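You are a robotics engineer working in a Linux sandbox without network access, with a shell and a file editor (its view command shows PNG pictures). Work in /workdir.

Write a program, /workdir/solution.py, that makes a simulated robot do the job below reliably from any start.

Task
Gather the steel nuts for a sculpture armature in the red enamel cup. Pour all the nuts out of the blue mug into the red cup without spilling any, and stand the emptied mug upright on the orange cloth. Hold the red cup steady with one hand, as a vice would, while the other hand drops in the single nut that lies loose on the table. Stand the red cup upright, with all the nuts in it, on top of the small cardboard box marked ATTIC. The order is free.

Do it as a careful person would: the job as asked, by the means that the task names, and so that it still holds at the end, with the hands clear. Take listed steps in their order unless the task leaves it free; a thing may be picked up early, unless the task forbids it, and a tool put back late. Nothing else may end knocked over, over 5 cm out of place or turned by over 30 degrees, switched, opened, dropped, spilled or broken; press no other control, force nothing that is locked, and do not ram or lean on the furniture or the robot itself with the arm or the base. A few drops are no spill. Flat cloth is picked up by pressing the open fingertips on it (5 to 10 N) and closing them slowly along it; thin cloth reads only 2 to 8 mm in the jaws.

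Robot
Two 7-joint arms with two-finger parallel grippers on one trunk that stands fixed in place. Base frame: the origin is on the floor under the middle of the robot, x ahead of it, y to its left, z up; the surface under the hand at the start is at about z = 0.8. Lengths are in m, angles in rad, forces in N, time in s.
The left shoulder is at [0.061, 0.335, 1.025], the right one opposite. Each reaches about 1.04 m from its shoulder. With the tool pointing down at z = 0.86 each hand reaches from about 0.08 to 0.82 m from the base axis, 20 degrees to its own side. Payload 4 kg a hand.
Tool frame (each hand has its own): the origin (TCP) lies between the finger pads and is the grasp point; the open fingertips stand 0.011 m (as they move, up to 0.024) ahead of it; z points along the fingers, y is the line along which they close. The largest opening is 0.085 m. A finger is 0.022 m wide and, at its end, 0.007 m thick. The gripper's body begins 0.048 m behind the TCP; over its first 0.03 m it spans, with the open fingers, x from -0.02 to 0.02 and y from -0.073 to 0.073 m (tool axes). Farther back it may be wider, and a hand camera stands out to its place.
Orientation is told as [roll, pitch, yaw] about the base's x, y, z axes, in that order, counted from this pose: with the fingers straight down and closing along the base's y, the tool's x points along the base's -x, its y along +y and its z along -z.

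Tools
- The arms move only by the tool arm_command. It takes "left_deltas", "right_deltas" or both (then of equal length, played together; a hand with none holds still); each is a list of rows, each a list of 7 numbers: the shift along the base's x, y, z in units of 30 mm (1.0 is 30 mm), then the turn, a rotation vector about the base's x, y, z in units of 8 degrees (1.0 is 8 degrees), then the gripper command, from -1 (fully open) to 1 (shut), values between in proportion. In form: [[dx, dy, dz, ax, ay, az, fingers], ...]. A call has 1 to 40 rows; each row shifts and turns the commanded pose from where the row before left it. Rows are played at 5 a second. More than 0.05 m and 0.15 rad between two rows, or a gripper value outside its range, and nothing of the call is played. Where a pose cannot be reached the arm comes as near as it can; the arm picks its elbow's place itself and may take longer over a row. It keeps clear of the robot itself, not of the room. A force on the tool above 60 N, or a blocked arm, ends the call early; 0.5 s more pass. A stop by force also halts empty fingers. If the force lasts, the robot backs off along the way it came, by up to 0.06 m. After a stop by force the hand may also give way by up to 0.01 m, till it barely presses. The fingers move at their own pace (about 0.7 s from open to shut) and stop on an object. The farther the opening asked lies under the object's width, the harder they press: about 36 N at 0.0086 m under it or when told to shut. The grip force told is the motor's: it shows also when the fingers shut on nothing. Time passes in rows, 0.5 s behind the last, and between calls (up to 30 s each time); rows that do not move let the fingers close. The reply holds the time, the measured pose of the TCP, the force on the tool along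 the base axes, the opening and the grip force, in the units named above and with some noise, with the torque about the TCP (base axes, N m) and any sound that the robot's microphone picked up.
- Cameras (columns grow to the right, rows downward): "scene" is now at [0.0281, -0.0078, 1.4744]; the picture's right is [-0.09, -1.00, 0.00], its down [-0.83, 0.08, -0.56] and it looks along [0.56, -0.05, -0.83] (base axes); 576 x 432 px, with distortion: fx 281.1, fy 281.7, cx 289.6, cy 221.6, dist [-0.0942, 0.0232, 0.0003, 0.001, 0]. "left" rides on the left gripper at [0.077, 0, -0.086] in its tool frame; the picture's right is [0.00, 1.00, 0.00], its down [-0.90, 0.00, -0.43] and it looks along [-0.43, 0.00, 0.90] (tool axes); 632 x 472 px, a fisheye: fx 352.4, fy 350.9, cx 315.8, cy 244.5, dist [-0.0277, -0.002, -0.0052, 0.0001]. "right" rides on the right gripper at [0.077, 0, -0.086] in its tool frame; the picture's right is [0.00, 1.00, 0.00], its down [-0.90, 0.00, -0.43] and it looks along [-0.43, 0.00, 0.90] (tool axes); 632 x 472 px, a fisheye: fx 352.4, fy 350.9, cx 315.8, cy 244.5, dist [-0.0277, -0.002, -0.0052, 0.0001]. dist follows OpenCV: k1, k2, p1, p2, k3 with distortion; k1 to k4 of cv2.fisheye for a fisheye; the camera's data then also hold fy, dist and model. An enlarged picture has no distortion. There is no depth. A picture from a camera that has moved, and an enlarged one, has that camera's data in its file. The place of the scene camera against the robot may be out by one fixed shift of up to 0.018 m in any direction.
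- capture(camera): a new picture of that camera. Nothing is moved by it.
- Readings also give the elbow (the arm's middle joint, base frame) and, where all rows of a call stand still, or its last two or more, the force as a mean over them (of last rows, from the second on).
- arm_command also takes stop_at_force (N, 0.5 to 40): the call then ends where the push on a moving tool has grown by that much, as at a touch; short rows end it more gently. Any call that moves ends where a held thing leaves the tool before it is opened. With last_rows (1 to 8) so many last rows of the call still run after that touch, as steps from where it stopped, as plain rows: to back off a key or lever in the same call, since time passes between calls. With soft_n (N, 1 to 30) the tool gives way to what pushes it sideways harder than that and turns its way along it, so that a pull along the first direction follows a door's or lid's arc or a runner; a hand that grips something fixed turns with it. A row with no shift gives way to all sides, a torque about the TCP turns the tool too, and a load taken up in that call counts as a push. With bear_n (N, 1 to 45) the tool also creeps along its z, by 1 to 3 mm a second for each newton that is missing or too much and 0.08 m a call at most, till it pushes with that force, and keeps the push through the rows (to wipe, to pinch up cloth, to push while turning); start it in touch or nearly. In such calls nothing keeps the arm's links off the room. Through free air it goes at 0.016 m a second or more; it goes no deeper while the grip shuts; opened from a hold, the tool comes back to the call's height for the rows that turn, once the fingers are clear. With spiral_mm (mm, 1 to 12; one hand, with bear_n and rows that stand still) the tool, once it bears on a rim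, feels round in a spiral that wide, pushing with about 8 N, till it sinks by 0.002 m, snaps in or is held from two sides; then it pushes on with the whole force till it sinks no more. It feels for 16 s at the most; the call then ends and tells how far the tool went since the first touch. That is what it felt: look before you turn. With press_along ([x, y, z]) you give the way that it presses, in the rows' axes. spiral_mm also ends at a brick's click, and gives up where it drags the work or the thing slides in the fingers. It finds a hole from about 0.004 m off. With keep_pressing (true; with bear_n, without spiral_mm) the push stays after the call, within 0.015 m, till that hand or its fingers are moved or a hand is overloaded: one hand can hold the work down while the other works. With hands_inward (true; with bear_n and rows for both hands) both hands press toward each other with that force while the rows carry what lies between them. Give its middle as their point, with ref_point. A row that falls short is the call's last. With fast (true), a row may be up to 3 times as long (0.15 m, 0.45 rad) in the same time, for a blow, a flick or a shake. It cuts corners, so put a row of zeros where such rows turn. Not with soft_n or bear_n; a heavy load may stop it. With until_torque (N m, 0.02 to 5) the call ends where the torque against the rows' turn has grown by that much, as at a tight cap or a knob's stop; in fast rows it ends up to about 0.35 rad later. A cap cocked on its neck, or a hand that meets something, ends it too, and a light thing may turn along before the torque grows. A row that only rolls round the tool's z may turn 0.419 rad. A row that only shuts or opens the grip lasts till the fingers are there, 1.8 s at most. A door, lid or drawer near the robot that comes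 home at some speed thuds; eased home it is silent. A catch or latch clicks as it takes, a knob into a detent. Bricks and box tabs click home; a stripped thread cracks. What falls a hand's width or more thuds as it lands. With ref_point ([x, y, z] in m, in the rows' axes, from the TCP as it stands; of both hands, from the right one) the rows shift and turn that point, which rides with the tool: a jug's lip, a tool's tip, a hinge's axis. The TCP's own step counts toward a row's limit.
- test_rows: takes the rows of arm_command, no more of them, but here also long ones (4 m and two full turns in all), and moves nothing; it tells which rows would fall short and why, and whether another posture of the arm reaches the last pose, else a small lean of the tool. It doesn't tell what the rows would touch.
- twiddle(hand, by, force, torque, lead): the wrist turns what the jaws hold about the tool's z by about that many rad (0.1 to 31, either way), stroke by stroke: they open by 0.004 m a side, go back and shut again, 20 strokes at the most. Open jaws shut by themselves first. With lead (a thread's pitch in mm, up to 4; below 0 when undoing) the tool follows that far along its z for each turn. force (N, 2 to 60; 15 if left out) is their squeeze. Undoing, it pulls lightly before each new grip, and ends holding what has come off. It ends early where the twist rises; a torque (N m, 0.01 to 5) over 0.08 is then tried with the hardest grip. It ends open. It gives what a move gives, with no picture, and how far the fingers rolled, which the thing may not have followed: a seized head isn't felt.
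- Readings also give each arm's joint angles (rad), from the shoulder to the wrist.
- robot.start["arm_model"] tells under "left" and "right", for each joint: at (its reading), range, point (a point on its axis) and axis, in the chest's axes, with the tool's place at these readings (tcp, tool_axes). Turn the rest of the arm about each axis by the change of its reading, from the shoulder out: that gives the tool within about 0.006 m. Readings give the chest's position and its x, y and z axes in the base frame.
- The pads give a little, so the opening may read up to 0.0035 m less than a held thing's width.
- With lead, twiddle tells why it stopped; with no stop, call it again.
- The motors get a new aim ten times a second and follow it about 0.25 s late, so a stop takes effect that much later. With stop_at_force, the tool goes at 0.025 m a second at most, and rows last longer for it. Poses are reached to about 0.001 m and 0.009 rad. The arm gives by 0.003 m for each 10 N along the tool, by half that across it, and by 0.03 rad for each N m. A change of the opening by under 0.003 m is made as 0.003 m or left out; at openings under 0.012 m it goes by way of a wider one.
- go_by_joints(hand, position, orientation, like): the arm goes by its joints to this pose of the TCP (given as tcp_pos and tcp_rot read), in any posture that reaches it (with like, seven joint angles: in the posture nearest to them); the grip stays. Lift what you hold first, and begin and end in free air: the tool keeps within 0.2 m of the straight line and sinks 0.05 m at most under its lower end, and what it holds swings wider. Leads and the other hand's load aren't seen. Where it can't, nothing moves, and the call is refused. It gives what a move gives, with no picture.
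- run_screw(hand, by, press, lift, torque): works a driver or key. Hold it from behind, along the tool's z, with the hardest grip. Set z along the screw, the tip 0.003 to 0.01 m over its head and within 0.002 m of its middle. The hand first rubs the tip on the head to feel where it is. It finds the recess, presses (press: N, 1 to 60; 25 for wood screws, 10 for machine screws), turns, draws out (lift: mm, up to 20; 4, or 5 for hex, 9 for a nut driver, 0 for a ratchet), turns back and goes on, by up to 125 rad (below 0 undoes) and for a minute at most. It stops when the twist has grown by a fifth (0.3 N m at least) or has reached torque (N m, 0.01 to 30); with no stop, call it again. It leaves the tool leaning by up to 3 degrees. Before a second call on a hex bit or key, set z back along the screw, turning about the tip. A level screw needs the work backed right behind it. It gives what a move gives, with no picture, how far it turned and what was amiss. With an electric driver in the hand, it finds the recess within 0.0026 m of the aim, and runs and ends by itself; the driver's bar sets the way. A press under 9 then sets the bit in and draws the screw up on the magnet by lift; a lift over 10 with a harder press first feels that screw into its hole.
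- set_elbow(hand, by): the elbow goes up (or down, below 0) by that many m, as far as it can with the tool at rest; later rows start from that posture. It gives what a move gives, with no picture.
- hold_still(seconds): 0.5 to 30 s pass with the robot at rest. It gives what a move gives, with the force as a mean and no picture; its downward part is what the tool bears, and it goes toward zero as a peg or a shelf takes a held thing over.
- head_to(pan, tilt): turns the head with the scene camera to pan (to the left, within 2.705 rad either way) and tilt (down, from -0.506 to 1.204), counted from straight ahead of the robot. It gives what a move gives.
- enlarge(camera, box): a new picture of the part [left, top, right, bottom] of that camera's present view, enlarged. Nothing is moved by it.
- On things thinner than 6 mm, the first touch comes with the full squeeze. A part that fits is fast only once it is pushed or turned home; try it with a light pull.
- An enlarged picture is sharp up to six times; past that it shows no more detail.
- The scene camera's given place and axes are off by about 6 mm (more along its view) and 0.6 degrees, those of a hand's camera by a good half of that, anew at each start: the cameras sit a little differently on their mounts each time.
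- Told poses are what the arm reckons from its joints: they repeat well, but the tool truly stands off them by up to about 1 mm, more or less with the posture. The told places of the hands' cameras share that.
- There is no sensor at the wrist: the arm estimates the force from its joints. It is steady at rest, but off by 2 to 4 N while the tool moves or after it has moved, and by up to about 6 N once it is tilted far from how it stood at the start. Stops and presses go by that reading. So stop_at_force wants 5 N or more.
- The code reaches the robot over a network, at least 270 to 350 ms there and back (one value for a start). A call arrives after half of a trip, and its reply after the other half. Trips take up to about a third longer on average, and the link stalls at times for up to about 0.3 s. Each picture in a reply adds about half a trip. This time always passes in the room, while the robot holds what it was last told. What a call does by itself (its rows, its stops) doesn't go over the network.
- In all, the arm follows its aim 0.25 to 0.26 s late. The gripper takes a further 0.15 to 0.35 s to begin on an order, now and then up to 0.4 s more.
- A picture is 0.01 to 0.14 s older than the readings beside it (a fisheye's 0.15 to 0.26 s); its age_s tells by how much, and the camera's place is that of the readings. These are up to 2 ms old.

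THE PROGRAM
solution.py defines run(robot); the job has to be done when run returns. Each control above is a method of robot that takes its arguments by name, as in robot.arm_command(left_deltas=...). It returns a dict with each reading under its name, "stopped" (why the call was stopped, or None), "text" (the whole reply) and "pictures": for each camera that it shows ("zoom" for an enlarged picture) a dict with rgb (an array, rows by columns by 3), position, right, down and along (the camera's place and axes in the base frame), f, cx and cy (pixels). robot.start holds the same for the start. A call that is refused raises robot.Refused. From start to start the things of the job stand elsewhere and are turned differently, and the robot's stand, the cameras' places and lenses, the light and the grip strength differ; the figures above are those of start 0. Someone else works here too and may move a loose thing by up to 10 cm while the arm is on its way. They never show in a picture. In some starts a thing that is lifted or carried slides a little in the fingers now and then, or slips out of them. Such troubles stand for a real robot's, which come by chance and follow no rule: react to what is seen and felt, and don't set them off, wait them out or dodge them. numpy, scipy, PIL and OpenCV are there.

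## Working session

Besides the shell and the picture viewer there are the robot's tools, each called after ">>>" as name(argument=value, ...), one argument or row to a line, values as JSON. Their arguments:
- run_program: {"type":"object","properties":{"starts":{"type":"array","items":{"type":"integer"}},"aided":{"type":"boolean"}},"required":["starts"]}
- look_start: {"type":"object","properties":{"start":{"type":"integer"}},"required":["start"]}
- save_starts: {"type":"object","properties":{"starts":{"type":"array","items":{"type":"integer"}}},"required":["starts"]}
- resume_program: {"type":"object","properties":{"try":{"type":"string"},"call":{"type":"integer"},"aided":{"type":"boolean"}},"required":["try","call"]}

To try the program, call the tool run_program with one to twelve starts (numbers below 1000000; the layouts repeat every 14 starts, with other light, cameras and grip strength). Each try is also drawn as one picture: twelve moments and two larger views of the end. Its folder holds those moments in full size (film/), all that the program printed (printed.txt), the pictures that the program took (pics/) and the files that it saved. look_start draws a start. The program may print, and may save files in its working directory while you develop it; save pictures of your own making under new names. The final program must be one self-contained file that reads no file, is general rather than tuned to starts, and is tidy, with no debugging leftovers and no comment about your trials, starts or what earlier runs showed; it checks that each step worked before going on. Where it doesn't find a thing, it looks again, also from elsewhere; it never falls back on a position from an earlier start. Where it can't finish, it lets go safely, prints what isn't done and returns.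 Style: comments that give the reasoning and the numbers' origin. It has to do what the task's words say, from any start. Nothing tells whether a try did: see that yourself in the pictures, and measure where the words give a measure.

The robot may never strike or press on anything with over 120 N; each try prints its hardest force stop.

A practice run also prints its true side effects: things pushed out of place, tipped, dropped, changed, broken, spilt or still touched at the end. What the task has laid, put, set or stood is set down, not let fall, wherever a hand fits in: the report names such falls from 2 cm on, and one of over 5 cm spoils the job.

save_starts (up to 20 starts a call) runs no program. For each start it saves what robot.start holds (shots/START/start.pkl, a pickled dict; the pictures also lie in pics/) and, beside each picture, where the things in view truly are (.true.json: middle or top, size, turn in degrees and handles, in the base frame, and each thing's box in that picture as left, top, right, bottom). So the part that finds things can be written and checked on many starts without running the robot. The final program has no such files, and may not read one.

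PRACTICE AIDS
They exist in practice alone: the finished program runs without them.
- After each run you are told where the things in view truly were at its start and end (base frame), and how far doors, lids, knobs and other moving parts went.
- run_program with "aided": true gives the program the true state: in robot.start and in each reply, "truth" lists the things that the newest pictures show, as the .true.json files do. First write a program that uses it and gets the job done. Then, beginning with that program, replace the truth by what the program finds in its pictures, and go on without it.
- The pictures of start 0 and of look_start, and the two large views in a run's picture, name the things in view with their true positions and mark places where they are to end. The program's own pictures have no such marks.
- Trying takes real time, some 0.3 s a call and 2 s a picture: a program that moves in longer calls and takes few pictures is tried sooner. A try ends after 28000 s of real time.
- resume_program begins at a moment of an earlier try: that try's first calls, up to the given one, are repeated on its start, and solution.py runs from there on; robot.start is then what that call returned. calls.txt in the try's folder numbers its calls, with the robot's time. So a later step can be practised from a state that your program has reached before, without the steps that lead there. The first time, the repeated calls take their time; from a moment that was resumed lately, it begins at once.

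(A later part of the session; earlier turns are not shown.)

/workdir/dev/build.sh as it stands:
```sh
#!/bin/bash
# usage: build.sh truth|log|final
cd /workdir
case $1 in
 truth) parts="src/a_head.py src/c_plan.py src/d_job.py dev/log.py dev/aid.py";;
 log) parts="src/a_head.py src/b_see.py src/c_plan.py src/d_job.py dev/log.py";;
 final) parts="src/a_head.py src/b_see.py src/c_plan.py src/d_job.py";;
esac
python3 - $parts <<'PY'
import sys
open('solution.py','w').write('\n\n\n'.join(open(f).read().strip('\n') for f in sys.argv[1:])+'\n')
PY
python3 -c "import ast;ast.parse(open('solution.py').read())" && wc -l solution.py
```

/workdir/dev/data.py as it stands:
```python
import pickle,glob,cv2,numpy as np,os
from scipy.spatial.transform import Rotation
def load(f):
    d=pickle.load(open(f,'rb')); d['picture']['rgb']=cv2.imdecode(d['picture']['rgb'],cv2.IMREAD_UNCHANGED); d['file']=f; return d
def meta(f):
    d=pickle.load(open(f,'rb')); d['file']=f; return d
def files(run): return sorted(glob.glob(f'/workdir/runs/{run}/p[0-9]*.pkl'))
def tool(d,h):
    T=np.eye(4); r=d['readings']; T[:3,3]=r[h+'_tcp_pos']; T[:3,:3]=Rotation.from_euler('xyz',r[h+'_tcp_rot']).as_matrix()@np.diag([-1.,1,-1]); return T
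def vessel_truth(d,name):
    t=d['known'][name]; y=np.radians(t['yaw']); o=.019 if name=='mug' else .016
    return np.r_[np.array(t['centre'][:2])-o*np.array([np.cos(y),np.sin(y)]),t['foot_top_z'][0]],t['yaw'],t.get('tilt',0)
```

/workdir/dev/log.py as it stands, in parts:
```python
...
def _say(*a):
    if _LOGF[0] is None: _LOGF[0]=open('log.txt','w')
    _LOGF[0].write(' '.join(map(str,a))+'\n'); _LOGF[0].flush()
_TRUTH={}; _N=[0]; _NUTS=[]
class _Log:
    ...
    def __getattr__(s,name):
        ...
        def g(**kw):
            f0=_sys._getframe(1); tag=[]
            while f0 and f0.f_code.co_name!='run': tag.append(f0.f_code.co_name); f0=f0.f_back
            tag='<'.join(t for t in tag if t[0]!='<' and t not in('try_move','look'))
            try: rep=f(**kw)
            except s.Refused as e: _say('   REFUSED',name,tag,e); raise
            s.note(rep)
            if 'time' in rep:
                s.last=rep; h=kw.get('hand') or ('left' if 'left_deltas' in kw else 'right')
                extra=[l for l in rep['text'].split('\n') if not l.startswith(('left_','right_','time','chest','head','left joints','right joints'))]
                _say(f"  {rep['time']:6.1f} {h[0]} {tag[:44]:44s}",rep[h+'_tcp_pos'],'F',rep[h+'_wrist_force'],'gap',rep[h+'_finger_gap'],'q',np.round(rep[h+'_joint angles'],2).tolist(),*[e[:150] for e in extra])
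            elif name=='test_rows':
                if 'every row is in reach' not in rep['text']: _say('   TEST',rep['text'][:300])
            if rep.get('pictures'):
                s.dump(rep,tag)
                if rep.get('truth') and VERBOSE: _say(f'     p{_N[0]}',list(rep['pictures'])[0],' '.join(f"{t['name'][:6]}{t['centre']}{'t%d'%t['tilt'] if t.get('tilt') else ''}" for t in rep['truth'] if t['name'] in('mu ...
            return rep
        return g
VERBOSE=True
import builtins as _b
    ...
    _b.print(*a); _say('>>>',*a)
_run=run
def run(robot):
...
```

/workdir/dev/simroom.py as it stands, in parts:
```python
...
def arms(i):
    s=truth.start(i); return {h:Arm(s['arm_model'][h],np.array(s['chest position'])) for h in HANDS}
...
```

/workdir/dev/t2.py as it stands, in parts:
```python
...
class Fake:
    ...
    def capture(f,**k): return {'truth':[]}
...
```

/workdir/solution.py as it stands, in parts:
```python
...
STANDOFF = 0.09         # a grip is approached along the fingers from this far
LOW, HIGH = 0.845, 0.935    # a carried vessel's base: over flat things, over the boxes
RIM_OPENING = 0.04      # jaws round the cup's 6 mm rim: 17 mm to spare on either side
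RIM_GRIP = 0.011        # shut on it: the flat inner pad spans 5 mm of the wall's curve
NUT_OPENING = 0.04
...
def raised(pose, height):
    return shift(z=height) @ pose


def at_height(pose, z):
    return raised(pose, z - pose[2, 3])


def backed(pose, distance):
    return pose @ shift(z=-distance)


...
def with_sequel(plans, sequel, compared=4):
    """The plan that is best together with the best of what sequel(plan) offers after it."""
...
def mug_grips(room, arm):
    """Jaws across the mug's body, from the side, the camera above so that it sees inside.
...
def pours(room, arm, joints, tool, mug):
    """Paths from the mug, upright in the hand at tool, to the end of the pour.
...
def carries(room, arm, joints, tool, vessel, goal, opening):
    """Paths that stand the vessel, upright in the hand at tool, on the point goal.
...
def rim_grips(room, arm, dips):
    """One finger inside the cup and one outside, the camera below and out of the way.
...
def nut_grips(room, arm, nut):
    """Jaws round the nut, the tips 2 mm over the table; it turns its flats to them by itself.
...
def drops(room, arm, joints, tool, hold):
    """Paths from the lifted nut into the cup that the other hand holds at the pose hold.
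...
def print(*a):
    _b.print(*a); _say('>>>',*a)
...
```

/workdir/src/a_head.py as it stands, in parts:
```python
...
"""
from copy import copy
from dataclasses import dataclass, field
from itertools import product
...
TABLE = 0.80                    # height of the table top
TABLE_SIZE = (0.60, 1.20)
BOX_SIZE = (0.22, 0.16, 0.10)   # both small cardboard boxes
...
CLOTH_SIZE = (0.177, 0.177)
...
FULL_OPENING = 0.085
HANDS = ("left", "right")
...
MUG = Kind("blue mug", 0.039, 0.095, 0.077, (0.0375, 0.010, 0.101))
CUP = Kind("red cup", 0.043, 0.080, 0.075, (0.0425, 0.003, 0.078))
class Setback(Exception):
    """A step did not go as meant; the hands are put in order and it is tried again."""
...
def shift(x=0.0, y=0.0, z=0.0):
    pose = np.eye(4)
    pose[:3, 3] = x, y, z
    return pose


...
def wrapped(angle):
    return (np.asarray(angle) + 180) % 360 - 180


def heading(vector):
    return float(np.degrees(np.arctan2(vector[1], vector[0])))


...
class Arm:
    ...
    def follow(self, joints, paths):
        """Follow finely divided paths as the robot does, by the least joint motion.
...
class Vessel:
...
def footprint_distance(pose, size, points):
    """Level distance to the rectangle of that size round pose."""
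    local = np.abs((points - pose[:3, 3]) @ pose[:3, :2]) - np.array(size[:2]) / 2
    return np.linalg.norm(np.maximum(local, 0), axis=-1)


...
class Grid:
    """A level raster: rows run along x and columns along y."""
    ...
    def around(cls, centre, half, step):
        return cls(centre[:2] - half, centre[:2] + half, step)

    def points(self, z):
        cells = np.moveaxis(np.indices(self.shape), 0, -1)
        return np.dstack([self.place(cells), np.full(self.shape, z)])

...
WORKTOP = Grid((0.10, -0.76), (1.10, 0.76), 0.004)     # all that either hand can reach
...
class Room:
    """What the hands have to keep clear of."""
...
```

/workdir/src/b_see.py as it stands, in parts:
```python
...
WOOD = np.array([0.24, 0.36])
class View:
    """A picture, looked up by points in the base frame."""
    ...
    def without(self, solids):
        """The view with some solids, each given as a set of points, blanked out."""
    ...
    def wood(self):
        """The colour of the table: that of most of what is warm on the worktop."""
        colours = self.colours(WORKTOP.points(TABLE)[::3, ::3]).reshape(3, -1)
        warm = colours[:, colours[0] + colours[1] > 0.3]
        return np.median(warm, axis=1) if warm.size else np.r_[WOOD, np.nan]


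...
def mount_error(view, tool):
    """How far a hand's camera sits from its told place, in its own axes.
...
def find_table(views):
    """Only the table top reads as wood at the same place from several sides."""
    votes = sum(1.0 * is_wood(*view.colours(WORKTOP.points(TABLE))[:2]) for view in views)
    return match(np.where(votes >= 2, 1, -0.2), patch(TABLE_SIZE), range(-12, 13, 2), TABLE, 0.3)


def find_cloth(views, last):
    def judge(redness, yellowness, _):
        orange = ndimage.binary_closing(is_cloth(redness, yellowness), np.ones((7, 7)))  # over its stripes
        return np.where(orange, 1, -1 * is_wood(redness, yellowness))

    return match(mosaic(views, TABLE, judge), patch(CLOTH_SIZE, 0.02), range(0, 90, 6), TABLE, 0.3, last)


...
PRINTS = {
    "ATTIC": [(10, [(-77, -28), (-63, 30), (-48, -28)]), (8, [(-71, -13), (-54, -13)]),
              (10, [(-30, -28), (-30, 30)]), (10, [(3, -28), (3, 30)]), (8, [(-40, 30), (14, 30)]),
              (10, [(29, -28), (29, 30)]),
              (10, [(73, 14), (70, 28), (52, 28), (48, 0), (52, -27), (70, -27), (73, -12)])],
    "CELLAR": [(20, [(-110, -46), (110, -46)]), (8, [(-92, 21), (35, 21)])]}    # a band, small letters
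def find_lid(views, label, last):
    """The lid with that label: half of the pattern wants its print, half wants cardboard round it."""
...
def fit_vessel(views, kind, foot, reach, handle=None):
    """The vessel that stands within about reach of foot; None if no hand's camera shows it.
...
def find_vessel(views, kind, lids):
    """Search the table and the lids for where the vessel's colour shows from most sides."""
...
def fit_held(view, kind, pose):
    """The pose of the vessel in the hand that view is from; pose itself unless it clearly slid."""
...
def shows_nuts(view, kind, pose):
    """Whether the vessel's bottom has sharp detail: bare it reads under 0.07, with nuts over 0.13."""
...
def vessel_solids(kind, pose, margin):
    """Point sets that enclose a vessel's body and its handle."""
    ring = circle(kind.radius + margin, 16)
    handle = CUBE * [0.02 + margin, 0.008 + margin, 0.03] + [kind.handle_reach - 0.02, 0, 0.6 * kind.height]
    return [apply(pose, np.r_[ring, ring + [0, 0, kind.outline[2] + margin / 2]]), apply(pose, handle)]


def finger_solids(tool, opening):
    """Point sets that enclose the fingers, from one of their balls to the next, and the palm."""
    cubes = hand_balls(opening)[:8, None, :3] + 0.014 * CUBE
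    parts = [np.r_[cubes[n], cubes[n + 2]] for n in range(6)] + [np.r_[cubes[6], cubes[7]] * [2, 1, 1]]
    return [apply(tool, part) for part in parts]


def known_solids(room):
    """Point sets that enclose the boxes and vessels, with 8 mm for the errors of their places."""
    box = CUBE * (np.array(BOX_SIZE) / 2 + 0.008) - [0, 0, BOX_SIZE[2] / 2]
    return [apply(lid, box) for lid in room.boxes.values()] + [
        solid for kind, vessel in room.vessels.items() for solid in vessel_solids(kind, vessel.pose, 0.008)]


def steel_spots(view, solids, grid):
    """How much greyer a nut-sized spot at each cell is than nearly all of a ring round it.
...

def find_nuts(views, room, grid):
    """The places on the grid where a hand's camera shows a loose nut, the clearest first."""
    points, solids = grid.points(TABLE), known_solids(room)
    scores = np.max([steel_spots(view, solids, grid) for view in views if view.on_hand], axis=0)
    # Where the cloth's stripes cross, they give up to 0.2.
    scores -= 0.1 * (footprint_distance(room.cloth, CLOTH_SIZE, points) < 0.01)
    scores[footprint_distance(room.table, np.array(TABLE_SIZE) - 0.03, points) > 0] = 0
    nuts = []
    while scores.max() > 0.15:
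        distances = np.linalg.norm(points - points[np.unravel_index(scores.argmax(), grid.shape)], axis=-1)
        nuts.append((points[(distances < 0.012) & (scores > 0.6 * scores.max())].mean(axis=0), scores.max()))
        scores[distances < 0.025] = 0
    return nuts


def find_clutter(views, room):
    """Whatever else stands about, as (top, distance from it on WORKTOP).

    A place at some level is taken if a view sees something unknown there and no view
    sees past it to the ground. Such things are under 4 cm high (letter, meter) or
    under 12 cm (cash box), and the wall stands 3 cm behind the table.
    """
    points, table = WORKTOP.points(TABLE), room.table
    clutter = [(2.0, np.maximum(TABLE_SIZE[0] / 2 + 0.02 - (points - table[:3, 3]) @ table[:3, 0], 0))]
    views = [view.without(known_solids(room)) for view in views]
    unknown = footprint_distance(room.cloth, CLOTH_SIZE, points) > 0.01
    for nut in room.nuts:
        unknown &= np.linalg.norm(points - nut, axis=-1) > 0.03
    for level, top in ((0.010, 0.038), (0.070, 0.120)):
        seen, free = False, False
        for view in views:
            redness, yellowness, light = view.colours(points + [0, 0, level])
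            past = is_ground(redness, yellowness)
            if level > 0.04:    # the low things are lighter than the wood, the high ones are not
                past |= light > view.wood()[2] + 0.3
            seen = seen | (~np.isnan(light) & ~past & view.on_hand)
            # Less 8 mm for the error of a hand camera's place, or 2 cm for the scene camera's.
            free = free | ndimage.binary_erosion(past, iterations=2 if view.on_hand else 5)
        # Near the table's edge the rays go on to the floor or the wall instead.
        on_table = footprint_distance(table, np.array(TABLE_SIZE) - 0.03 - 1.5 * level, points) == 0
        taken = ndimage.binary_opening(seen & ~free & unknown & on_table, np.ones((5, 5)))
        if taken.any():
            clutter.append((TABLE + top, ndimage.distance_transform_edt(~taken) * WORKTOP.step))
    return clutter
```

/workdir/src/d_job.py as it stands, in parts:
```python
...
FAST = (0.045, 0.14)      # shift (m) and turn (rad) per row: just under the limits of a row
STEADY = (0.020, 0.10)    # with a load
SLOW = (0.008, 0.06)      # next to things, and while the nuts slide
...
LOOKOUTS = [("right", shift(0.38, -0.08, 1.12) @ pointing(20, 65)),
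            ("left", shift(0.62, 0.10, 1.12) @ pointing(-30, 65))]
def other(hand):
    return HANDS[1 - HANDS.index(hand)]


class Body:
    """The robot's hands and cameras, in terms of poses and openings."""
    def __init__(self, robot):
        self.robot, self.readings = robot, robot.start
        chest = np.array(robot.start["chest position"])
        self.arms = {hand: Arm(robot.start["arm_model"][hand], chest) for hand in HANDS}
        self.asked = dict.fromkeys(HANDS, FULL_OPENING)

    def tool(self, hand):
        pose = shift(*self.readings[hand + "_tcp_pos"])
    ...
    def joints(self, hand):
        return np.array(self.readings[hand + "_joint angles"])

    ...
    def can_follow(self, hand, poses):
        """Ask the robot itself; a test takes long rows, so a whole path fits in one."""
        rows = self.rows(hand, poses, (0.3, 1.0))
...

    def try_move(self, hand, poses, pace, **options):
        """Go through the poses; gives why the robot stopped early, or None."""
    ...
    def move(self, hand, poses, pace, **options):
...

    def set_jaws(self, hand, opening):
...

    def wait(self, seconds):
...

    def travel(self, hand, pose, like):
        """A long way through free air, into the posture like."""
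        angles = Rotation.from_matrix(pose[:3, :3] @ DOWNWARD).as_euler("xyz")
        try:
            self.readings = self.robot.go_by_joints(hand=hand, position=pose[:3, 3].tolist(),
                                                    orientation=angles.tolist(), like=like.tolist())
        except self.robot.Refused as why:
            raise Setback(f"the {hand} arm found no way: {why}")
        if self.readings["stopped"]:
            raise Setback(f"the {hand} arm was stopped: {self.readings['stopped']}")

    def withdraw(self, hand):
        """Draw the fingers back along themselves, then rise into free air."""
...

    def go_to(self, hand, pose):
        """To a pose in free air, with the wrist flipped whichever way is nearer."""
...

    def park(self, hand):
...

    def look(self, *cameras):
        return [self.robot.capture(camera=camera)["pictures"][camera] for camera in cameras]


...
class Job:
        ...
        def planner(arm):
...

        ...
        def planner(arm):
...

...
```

```bash
cd /workdir && cp src/d_job.py dev/d_job_old.py && python3 - <<'EOF'
s=open('src/b_see.py').read()
a=s.index('def find_nuts'); b=s.index('def find_clutter')
s=s[:a]+'''def find_nuts(views, room, grid, least):
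    """The places on the grid where a hand's camera shows a loose nut, the clearest first."""
    points, solids = grid.points(TABLE), known_solids(room)
    scores = np.max([steel_spots(view, solids, grid) for view in views if view.on_hand], axis=0)
    # Where the cloth's stripes cross, they give up to 0.2.
    scores -= 0.1 * (footprint_distance(room.cloth, CLOTH_SIZE, points) < 0.01)
    scores[footprint_distance(room.table, np.array(TABLE_SIZE) - 0.03, points) > 0] = 0
    nuts = []
    while scores.max() > least:
        distances = np.linalg.norm(points - points[np.unravel_index(scores.argmax(), grid.shape)], axis=-1)
        nuts.append(points[(distances < 0.012) & (scores > 0.6 * scores.max())].mean(axis=0))
        scores[distances < 0.03] = 0    # two far views may place one nut 2 cm apart
    return nuts


'''+s[b:]
open('src/b_see.py','w').write(s)

s=open('src/a_head.py').read()
s=s.replace("from copy import copy\n","from contextlib import suppress\nfrom copy import copy\n")
open('src/a_head.py','w').write(s)

s=open('src/d_job.py').read()
s=s.replace('''        self.asked = dict.fromkeys(HANDS, FULL_OPENING)
''','''        self.asked = dict.fromkeys(HANDS, FULL_OPENING)
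        self.calibrations = {}
''')
a=s.index('    def look(self'); 
s=s[:a]+'''    def view(self, camera):
        """A new picture. Each camera's first is of the table, past open jaws, and calibrates it."""
        picture = self.robot.capture(camera=camera)["pictures"][camera]
        on_hand = camera in HANDS
        if camera not in self.calibrations:
            raw = View(picture)
            offset = mount_error(raw, self.tool(camera)) if on_hand else np.zeros(3)
            self.calibrations[camera] = raw.wood()[:2] - WOOD, offset
        fingers = finger_solids(self.tool(camera), self.opening(camera)) if on_hand else []
        return View(picture, *self.calibrations[camera], fingers)

    def look(self, cameras=("scene",) + HANDS):
        return [self.view(camera) for camera in cameras]


# ---------------------------------------------------------------- the job

MOVED = 0.02    # a thing this far from where it was planned for needs a new plan
EMPTY = 0.003   # jaws that read less than this hold nothing


@dataclass
class Load:
    """What a hand carries."""
    hand: str
    kind: Kind          # None for a nut
    home: np.ndarray    # its pose where it was taken
    grip: np.ndarray    # its pose in the tool frame
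    setbacks: int = 0


def stands_on(vessel, top, size):
    """Whether the vessel's whole base is on the rectangle top, give or take 1 cm for the measuring."""
    return (vessel is not None and top is not None and abs(vessel.foot[2] - top[2, 3]) < 0.01
            and footprint_distance(top, np.array(size) - 2 * vessel.kind.radius, vessel.foot) < 0.01)


def offset(seen, planned, name, tolerance=MOVED):
    """The shift from where a thing was planned for to where it is seen, if that is small."""
    if np.linalg.norm(seen - planned) > tolerance:
        raise Setback(f"the {name} is not where it was")
    return shift(*(seen - planned))


class Job:
    def __init__(self, robot):
        self.body, self.room = Body(robot), Room()
        self.load = None
        self.emptied = False
        self.pours_done = 0
        self.nuts_added = 0
        self.grips_tried = []   # tool poses
        self.nuts_tried = []    # places

    # ---- looking

    def survey(self):
        """Find everything anew from the parked hands and, if something is missing, also from above."""
        body = self.body
        for hand in HANDS:
            body.park(hand)
        views = body.look()
        missing = self.find_things(views)
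        for hand, pose in LOOKOUTS:
            if missing or (not self.nuts_added and self.next_nut() is None):
                body.go_to(hand, pose)
                views.append(body.view(hand))
                body.park(hand)
                missing = self.find_things(views)
        if missing:
            raise Setback("not found: " + ", ".join(missing))
        self.room.clutter = find_clutter(views, self.room)

    def find_things(self, views):
        """Fill in the room from the views; gives the names of what is needed and was not found."""
        room = self.room
        if room.table is None:
            room.table = find_table(views)
        room.cloth = find_cloth(views, room.cloth)
        lids = {label: find_lid(views, label, room.boxes.get(label)) for label in PRINTS}
        room.boxes = {label: lid for label, lid in lids.items() if lid is not None}
        vessels = {kind: find_vessel(views, kind, room.boxes.values()) for kind in (MUG, CUP)}
        room.vessels = {kind: vessel for kind, vessel in vessels.items() if vessel}
        needed = {"table": room.table, "cloth": room.cloth, "ATTIC box": lids["ATTIC"],
                  MUG.name: vessels[MUG], CUP.name: vessels[CUP]}
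        missing = [name for name, thing in needed.items() if thing is None]
        room.nuts = [] if missing else find_nuts(views, room, WORKTOP.refined(0.002), 0.15)
        return missing

    def find_again(self, views, kind):
        """Where the vessel's foot is now: it is sought near where it was, then anywhere."""
        last = self.room.vessels[kind]
        vessel = (fit_vessel(views, kind, last.foot, MOVED, last.handle)
                  or find_vessel(views, kind, self.room.boxes.values()))
        if vessel is None:
            raise Setback(f"the {kind.name} is out of sight")
        self.room.vessels[kind] = vessel
        return vessel.foot

    def find_stand(self, views):
        """The middle of the cloth, if the mug is held, or of the ATTIC lid."""
        room = self.room
        if self.load.kind is MUG and (cloth := find_cloth(views, room.cloth)) is not None:
            room.cloth = cloth
            return cloth[:3, 3]
        if self.load.kind is CUP and (lid := find_lid(views, "ATTIC", room.boxes["ATTIC"])) is not None:
            room.boxes["ATTIC"] = lid
            return lid[:3, 3]
        raise Setback(f"the place for the {self.load.kind.name} is out of sight")

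    def next_nut(self):
        """The loose nut that was reached for the least, and fewer than four times; or None."""
        def tries(nut):
            return sum(np.linalg.norm(nut - place) < 0.015 for place in self.nuts_tried)

        return min((nut for nut in self.room.nuts if tries(nut) < 4), key=tries, default=None)

    # ---- taking hold

    def untried(self, plans):
        """The plans whose grip is new: one that did not work once may well fail again."""
        return [plan for plan in plans
                if all(np.abs(plan.path[-1] - grip).max() > 0.05 for grip in self.grips_tried)]

    def choose(self, hands, grips, sequel, what):
        """The first of the hands with a grip after which the sequel is possible, and the best such grip."""
        for hand in hands:
            arm = self.body.arms[hand]
            plan = with_sequel(self.untried(grips(arm)), lambda grip: sequel(arm, grip))
            if plan:
                return hand, plan
        raise Setback(f"no way to {what}")

    def grasp(self, hand, plan, opening, widths, place, locate, name):
        """Shut the jaws on the thing that was seen at place, looking again at each stage."""
        body = self.body
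        self.grips_tried.append(plan.path[-1])
        body.set_jaws(hand, opening)
        body.travel(hand, plan.path[0], plan.start)
        for distance, pace in ((STANDOFF, FAST), (0.045, STEADY)):
            body.move(hand, [backed(offset(locate(), place, name) @ plan.path[-1], distance)], pace)
        grip = offset(locate(), place, name) @ plan.path[-1]
        body.move(hand, [backed(grip, 0.04), grip], SLOW, stop_at_force=12)
        body.set_jaws(hand, 0)
        if not widths[0] < body.opening(hand) < widths[1]:
            raise Setback(f"the jaws missed the {name}")

    def clamp(self, hand, plan, kind):
        """Grip a vessel where it stands; gives the place of its foot after that."""
        def locate():
            return self.find_again(self.body.look(HANDS), kind)

        opening, widths = (FULL_OPENING, (0.073, 0.082)) if kind is MUG else (RIM_OPENING, (EMPTY, 0.016))
        self.grasp(hand, plan, opening, widths, self.room.vessels[kind].foot, locate, kind.name)
        return locate()

    def take(self, hand, plan, kind):
        self.clamp(hand, plan, kind)
        home = self.room.vessels[kind].pose
        self.load = Load(hand, kind, home, np.linalg.inv(self.body.tool(hand)) @ home)

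    def take_mug(self):
        room, mug = self.room, self.room.vessels[MUG]

        def sequel(arm, grip):
            if self.is_to_pour():
                return pours(room, arm, grip.end, grip.path[-1], mug)
            return carries(room, arm, grip.end, grip.path[-1], mug, room.cloth[:3, 3], 2 * MUG.radius)

        self.take(*self.choose(("right", "left"), lambda arm: mug_grips(room, arm), sequel, "take the mug"), MUG)

    def take_cup(self):
        room, cup = self.room, self.room.vessels[CUP]

        def sequel(arm, grip):
            return carries(room, arm, grip.end, grip.path[-1], cup, room.boxes["ATTIC"][:3, 3], RIM_GRIP)

        self.take(*self.choose(HANDS, lambda arm: rim_grips(room, arm, (60, 50)), sequel, "take the cup"), CUP)

    def take_nut(self, nut):
        body, room = self.body, self.room
        self.nuts_tried.append(nut)
        hand, plan = self.choose(("right", "left"), lambda arm: nut_grips(room, arm, nut),
                                 lambda arm, grip: [grip], "pick up the nut")

        def locate():
            """From this near little else looks like a nut, and the hand's shadow dims the real one."""
            near = find_nuts([body.view(hand)], room, Grid.around(nut, 0.05, 0.001), 0.08)
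            if not near:
                raise Setback("the nut is out of sight")
            return min(near, key=lambda place: np.linalg.norm(place - nut))

        # It is 9 mm wide if it stands on edge, and 22 mm over its corners.
        self.grasp(hand, plan, NUT_OPENING, (0.005, 0.025), nut, locate, "nut")
        tool = body.tool(hand)
        self.load = Load(hand, None, shift(*nut), np.linalg.inv(tool) @ shift(*nut))
        body.move(hand, [backed(tool, 0.04)], STEADY)

    # ---- carrying

    def held(self):
        """The pose of the load."""
        return self.body.tool(self.load.hand) @ self.load.grip

    def check_grip(self, hand):
        if self.body.opening(hand) < EMPTY:
            raise Setback(f"the {hand} hand has lost its hold")

    def refit(self, view):
        """Find how the held vessel sits in the fingers by now; tilted far, it shows too poorly."""
        if self.held()[2, 2] > np.cos(np.radians(70)):
            pose = fit_held(view, self.load.kind, self.held())
            self.load.grip = np.linalg.inv(self.body.tool(self.load.hand)) @ pose

    def watch(self):
        """Check on the held vessel; gives views of the room with the vessel blanked out."""
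        hand = self.load.hand
        views = self.body.look((hand, other(hand), "scene"))
        self.refit(views[0])
        return [view.without(vessel_solids(self.load.kind, self.held(), 0.003)) for view in views]

    def confirmed(self, plans, what):
        """The path of the best of the plans that the robot says the carrying hand can follow."""
        for plan in plans[:6]:
            if self.body.can_follow(self.load.hand, plan.path[1:]):
                return plan.path
        raise Setback(f"no way to {what}")

    def route(self, planner, what, *arguments):
        """Poses for the held vessel by that planner, the first of them where it is, but upright."""
        body, load, now = self.body, self.load, self.held()
        vessel = Vessel(load.kind, now[:3, 3], heading(now[:3, 0]))
        plans = planner(self.room, body.arms[load.hand], body.joints(load.hand),
                        vessel.pose @ np.linalg.inv(load.grip), vessel, *arguments)
        return self.confirmed(plans, what) @ load.grip

    def carry(self, poses, pace):
        """Take the load through poses of its own, however it sits in the fingers."""
        self.body.move(self.load.hand, np.array(poses) @ np.linalg.inv(self.load.grip), pace)
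        self.check_grip(self.load.hand)

    def let_go(self, hand):
        """Open by 15 mm a side, which is free of anything, and leave."""
        body = self.body
        if body.asked[hand] == 0:
            body.set_jaws(hand, min(body.opening(hand) + 0.03, FULL_OPENING))
        body.withdraw(hand)

    def set_down(self, level):
        """Lower the load until it rests on something, at that level or above, and let go.

        The force reading is unsteady, so a touch too high counts only if the next try gets no lower.
        """
        body, hand = self.body, self.load.hand
        for _ in range(4):
            before = self.held()[2, 3]
            body.try_move(hand, [raised(body.tool(hand), level - 0.015 - before)], SLOW, stop_at_force=7)
            self.check_grip(hand)
            after = self.held()[2, 3]
            if body.readings["stopped"] and (after < level + 0.005 or before - after < 0.003):
                self.load = None
                return self.let_go(hand)
        raise Setback("the load came to rest on nothing")

    def stand(self):
        """Stand the held vessel in its place. That may be 3 cm off before the base would overhang."""
        hand, name = self.load.hand, self.load.kind.name
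        goal = self.find_stand(self.watch())
        route = self.route(carries, f"carry the {name}", goal, self.body.opening(hand))
        for leg in (route[1:4], route[4:-1]):
            self.carry(leg, STEADY)
            offset(self.find_stand(self.watch()), goal, f"place for the {name}", tolerance=0.03)
        self.carry([route[-2]], SLOW)
        self.set_down(goal[2])

    def put_back(self):
        """Set the load down where it was taken, by way of a height that clears everything."""
        home = self.load.home
        self.carry([at_height(self.held(), max(HIGH, self.held()[2, 3])), at_height(home, HIGH)], STEADY)
        self.set_down(home[2, 3])

    # ---- filling the cup

    def is_to_pour(self):
        return not self.emptied and self.pours_done < 3

    def pour(self):
        """Tip the mug in stages, checking on the cup up to just before the nuts slide."""
        place = self.find_again(self.watch(), CUP)
        route = self.route(pours, "pour the mug")
        self.carry(route[1:3], STEADY)
        way_back = [route[2]]
        try:
            for leg, pace in ((route[3:6], STEADY), (route[6:8], SLOW), (route[8:-1], SLOW)):
                leg = offset(self.find_again(self.watch(), CUP), place, CUP.name) @ leg
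                self.carry(leg, pace)
                way_back[:0] = leg[::-1]
            self.pours_done += 1
            self.body.wait(0.8)
        finally:
            self.carry(way_back, STEADY)
        view = self.body.view(self.load.hand)
        self.refit(view)
        self.emptied = not shows_nuts(view, MUG, self.held())

    def drop_in(self):
        """Clamp the cup with the free hand, and let the nut go inside it."""
        body, room, hand = self.body, self.room, self.load.hand
        holder = other(hand)
        body.park(holder)
        place = self.find_again(body.look(), CUP)

        def ways_in(hold):
            return drops(room, body.arms[hand], body.joints(hand), body.tool(hand), hold.path[-1])

        hold = with_sequel(self.untried(rim_grips(room, body.arms[holder], (45,))), ways_in, 8)
        if hold is None:
            raise Setback("no way to hold the cup")
        path = self.confirmed(ways_in(hold), "bring the nut to the cup")
        body.move(hand, path[1:4], STEADY)
        beside, over, inside = offset(self.clamp(holder, hold, CUP), place, CUP.name) @ path[4:]
        body.move(hand, [beside, over], STEADY)
        try:
            body.move(hand, [inside], SLOW, stop_at_force=12)
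            for each in HANDS:
                self.check_grip(each)
            body.set_jaws(hand, body.opening(hand) + 0.012)
            self.load = None
            self.nuts_added += 1
            body.wait(0.8)
        finally:
            body.move(hand, [over, beside], STEADY)
        self.let_go(holder)

    # ---- the whole

    def mug_stands(self):
        return stands_on(self.room.vessels.get(MUG), self.room.cloth, CLOTH_SIZE)

    def cup_stands(self):
        return stands_on(self.room.vessels.get(CUP), self.room.boxes.get("ATTIC"), BOX_SIZE[:2])

    def advance(self):
        """Do the next thing that is missing; False when a fresh look shows that nothing is."""
        load = self.load
        if load is None:
            self.survey()
            if self.is_to_pour() or not self.mug_stands():
                self.take_mug()
            elif (nut := self.next_nut()) is not None:
                self.take_nut(nut)
            elif not self.cup_stands():
                self.take_cup()
            else:
                return False
        elif load.setbacks > 1:
            self.put_back()     # to try again with another grip
        elif load.kind is None:
            self.drop_in()
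        elif load.kind is MUG and self.is_to_pour():
            self.pour()
        else:
            self.stand()
        return True

    def recover(self):
        """After a setback: note whether the load is still there, and take the free hands away."""
        self.body.wait(1)
        if self.load and self.body.opening(self.load.hand) < EMPTY:
            self.load = None
        for hand in HANDS:
            if self.load and self.load.hand == hand:
                self.load.setbacks += 1
            else:
                self.let_go(hand)

    def wind_up(self):
        """Put down what is still held, failing all else right where it is, and tell what is not done."""
        for put_down in (self.put_back, lambda: self.set_down(TABLE)):
            if self.load:
                with suppress(Setback):
                    put_down()
        steps = {"pour all the nuts out of the mug": self.emptied,
                 "stand the mug on the cloth": self.mug_stands(),
                 "drop the loose nut into the cup": self.nuts_added and not self.room.nuts,
                 "stand the cup on the ATTIC box": self.cup_stands(),
                 "empty the hands": not self.load}
        undone = [step for step, done in steps.items() if not done]
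        print("Not done: " + "; ".join(undone) if undone else "All steps are done.")


def run(robot):
    job = Job(robot)
    for _ in range(30):     # the job takes eight steps, and each setback one or two more
        try:
            if not job.advance():
                break
        except Setback as why:
            print("Setback:", why)
            job.recover()
    job.wind_up()
'''
open('src/d_job.py','w').write(s)
s=open('src/a_head.py').read()
s=s.replace('''    def points(self, z):
        cells''','''    def refined(self, step):
        return Grid(self.low, self.place(np.array(self.shape) - 1), step)

    def points(self, z):
        cells''')
open('src/a_head.py','w').write(s)
EOF
dev/build.sh log && python3 -m pyflakes solution.py 2>/dev/null | head; python3 -c "import solution"
```

```text
1497 solution.py
```

```bash
cd /workdir && python3 - <<'EOF'
import re
s=open('src/d_job.py').read()
s=s.replace('def offset(seen','def correction(seen')
s=re.sub(r'(?<![\w_])offset\((locate|self\.)',r'correction(\1',s)
s=s.replace('''        try:
            self.readings = self.robot.go_by_joints(hand=hand, position=pose[:3, 3].tolist(),
                                                    orientation=angles.tolist(), like=like.tolist())
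        except self.robot.Refused as why:
            raise Setback(f"the {hand} arm found no way: {why}")
''','''        self.readings = self.robot.go_by_joints(hand=hand, position=pose[:3, 3].tolist(),
                                                orientation=angles.tolist(), like=like.tolist())
''')
s=s.replace('''        except Setback as why:
            print("Setback:", why)''','''        except (Setback, robot.Refused) as why:
            print("Setback:", why)''')
open('src/d_job.py','w').write(s)
s=open('dev/log.py').read()
s=s.replace("('try_move','look')","('try_move','look','view','w')").replace("VERBOSE=True","VERBOSE=False")
s=s.replace("_run=run","""def _vt(name):
    t=_TRUTH.get(name)
    if not t: return None
    y=np.radians(t['yaw']); o=.019 if name=='mug' else .016
    return np.r_[np.array(t['centre'][:2])-o*np.array([np.cos(y),np.sin(y)]),t['foot_top_z'][0]],t['yaw'],t.get('tilt',0)
def _mm(a,b): return np.round((np.array(a)-np.array(b))*1000).astype(int).tolist()
def _hook(name,after):
    f=getattr(Job,name)
    def w(self,*a,**k):
        r=f(self,*a,**k)
        if _TRUTH:
            try: after(self,r,*a)
            except Exception as e: _say('   hook',name,repr(e))
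        return r
    setattr(Job,name,w)
def _tn(kind): return 'mug' if kind is MUG else 'enamel mug'
def _h_again(self,r,views,kind):
    t=_vt(_tn(kind)); e=_mm(r,t[0]); _say('     EST',kind.name,'err',e,'handle',int(wrapped(self.room.vessels[kind].handle-t[1])),'BIG' if np.hypot(*e[:2])>8 else '')
def _h_refit(self,r,view):
    t=_vt(_tn(self.load.kind)); p=self.held(); _say('     HELD err',_mm(p[:3,3],t[0]),'tilt est',int(np.degrees(np.arccos(p[2,2].clip(-1,1)))),'true',t[2],'grip',np.round(self.load.grip[:3,3],4).tolist())
def _h_stand(self,r,views):
    t=[v for k,v in _TRUTH.items() if (k=='ATTIC' if self.load.kind is CUP else 'cloth' in k or 'towel' in k or 'napkin' in k)][0]; _say('     GOAL err',_mm(r[:2],t['centre'][:2]))
def _h_things(self,r,views):
    _say('     SURVEY missing',r,'boxes',list(self.room.boxes),{k.name:_mm(v.foot,_vt(_tn(k))[0]) for k,v in self.room.vessels.items()},'nuts',np.round(self.room.nuts,3).tolist())
_hook('find_again',_h_again); _hook('refit',_h_refit); _hook('find_stand',_h_stand); _hook('find_things',_h_things)
_run=run""")
open('dev/log.py','w').write(s)
EOF
grep -n "offset" src/d_job.py; python3 - <<'EOF'
import sys; sys.path.insert(0,'/workdir/dev')
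from data import *
print(list(meta(files('007_start14')[10])['known']))
EOF
cd /workdir; dev/build.sh log; python3 -c "import solution"
```

```text
110:            offset = mount_error(raw, self.tool(camera)) if on_hand else np.zeros(3)
111:            self.calibrations[camera] = raw.wood()[:2] - WOOD, offset
['mug', 'enamel mug', 'duster', 'ATTIC', 'moisture meter switch', 'cash box key', 'moisture meter', 'cash box lock', 'stuffed envelope', 'cash box lid', 'cash box', 'CELLAR']
1519 solution.py
```

```bash
cd /workdir; sed -i "s/'cloth' in k or 'towel' in k or 'napkin' in k/k=='duster'/" dev/log.py; dev/build.sh log
```

```text
1519 solution.py
```

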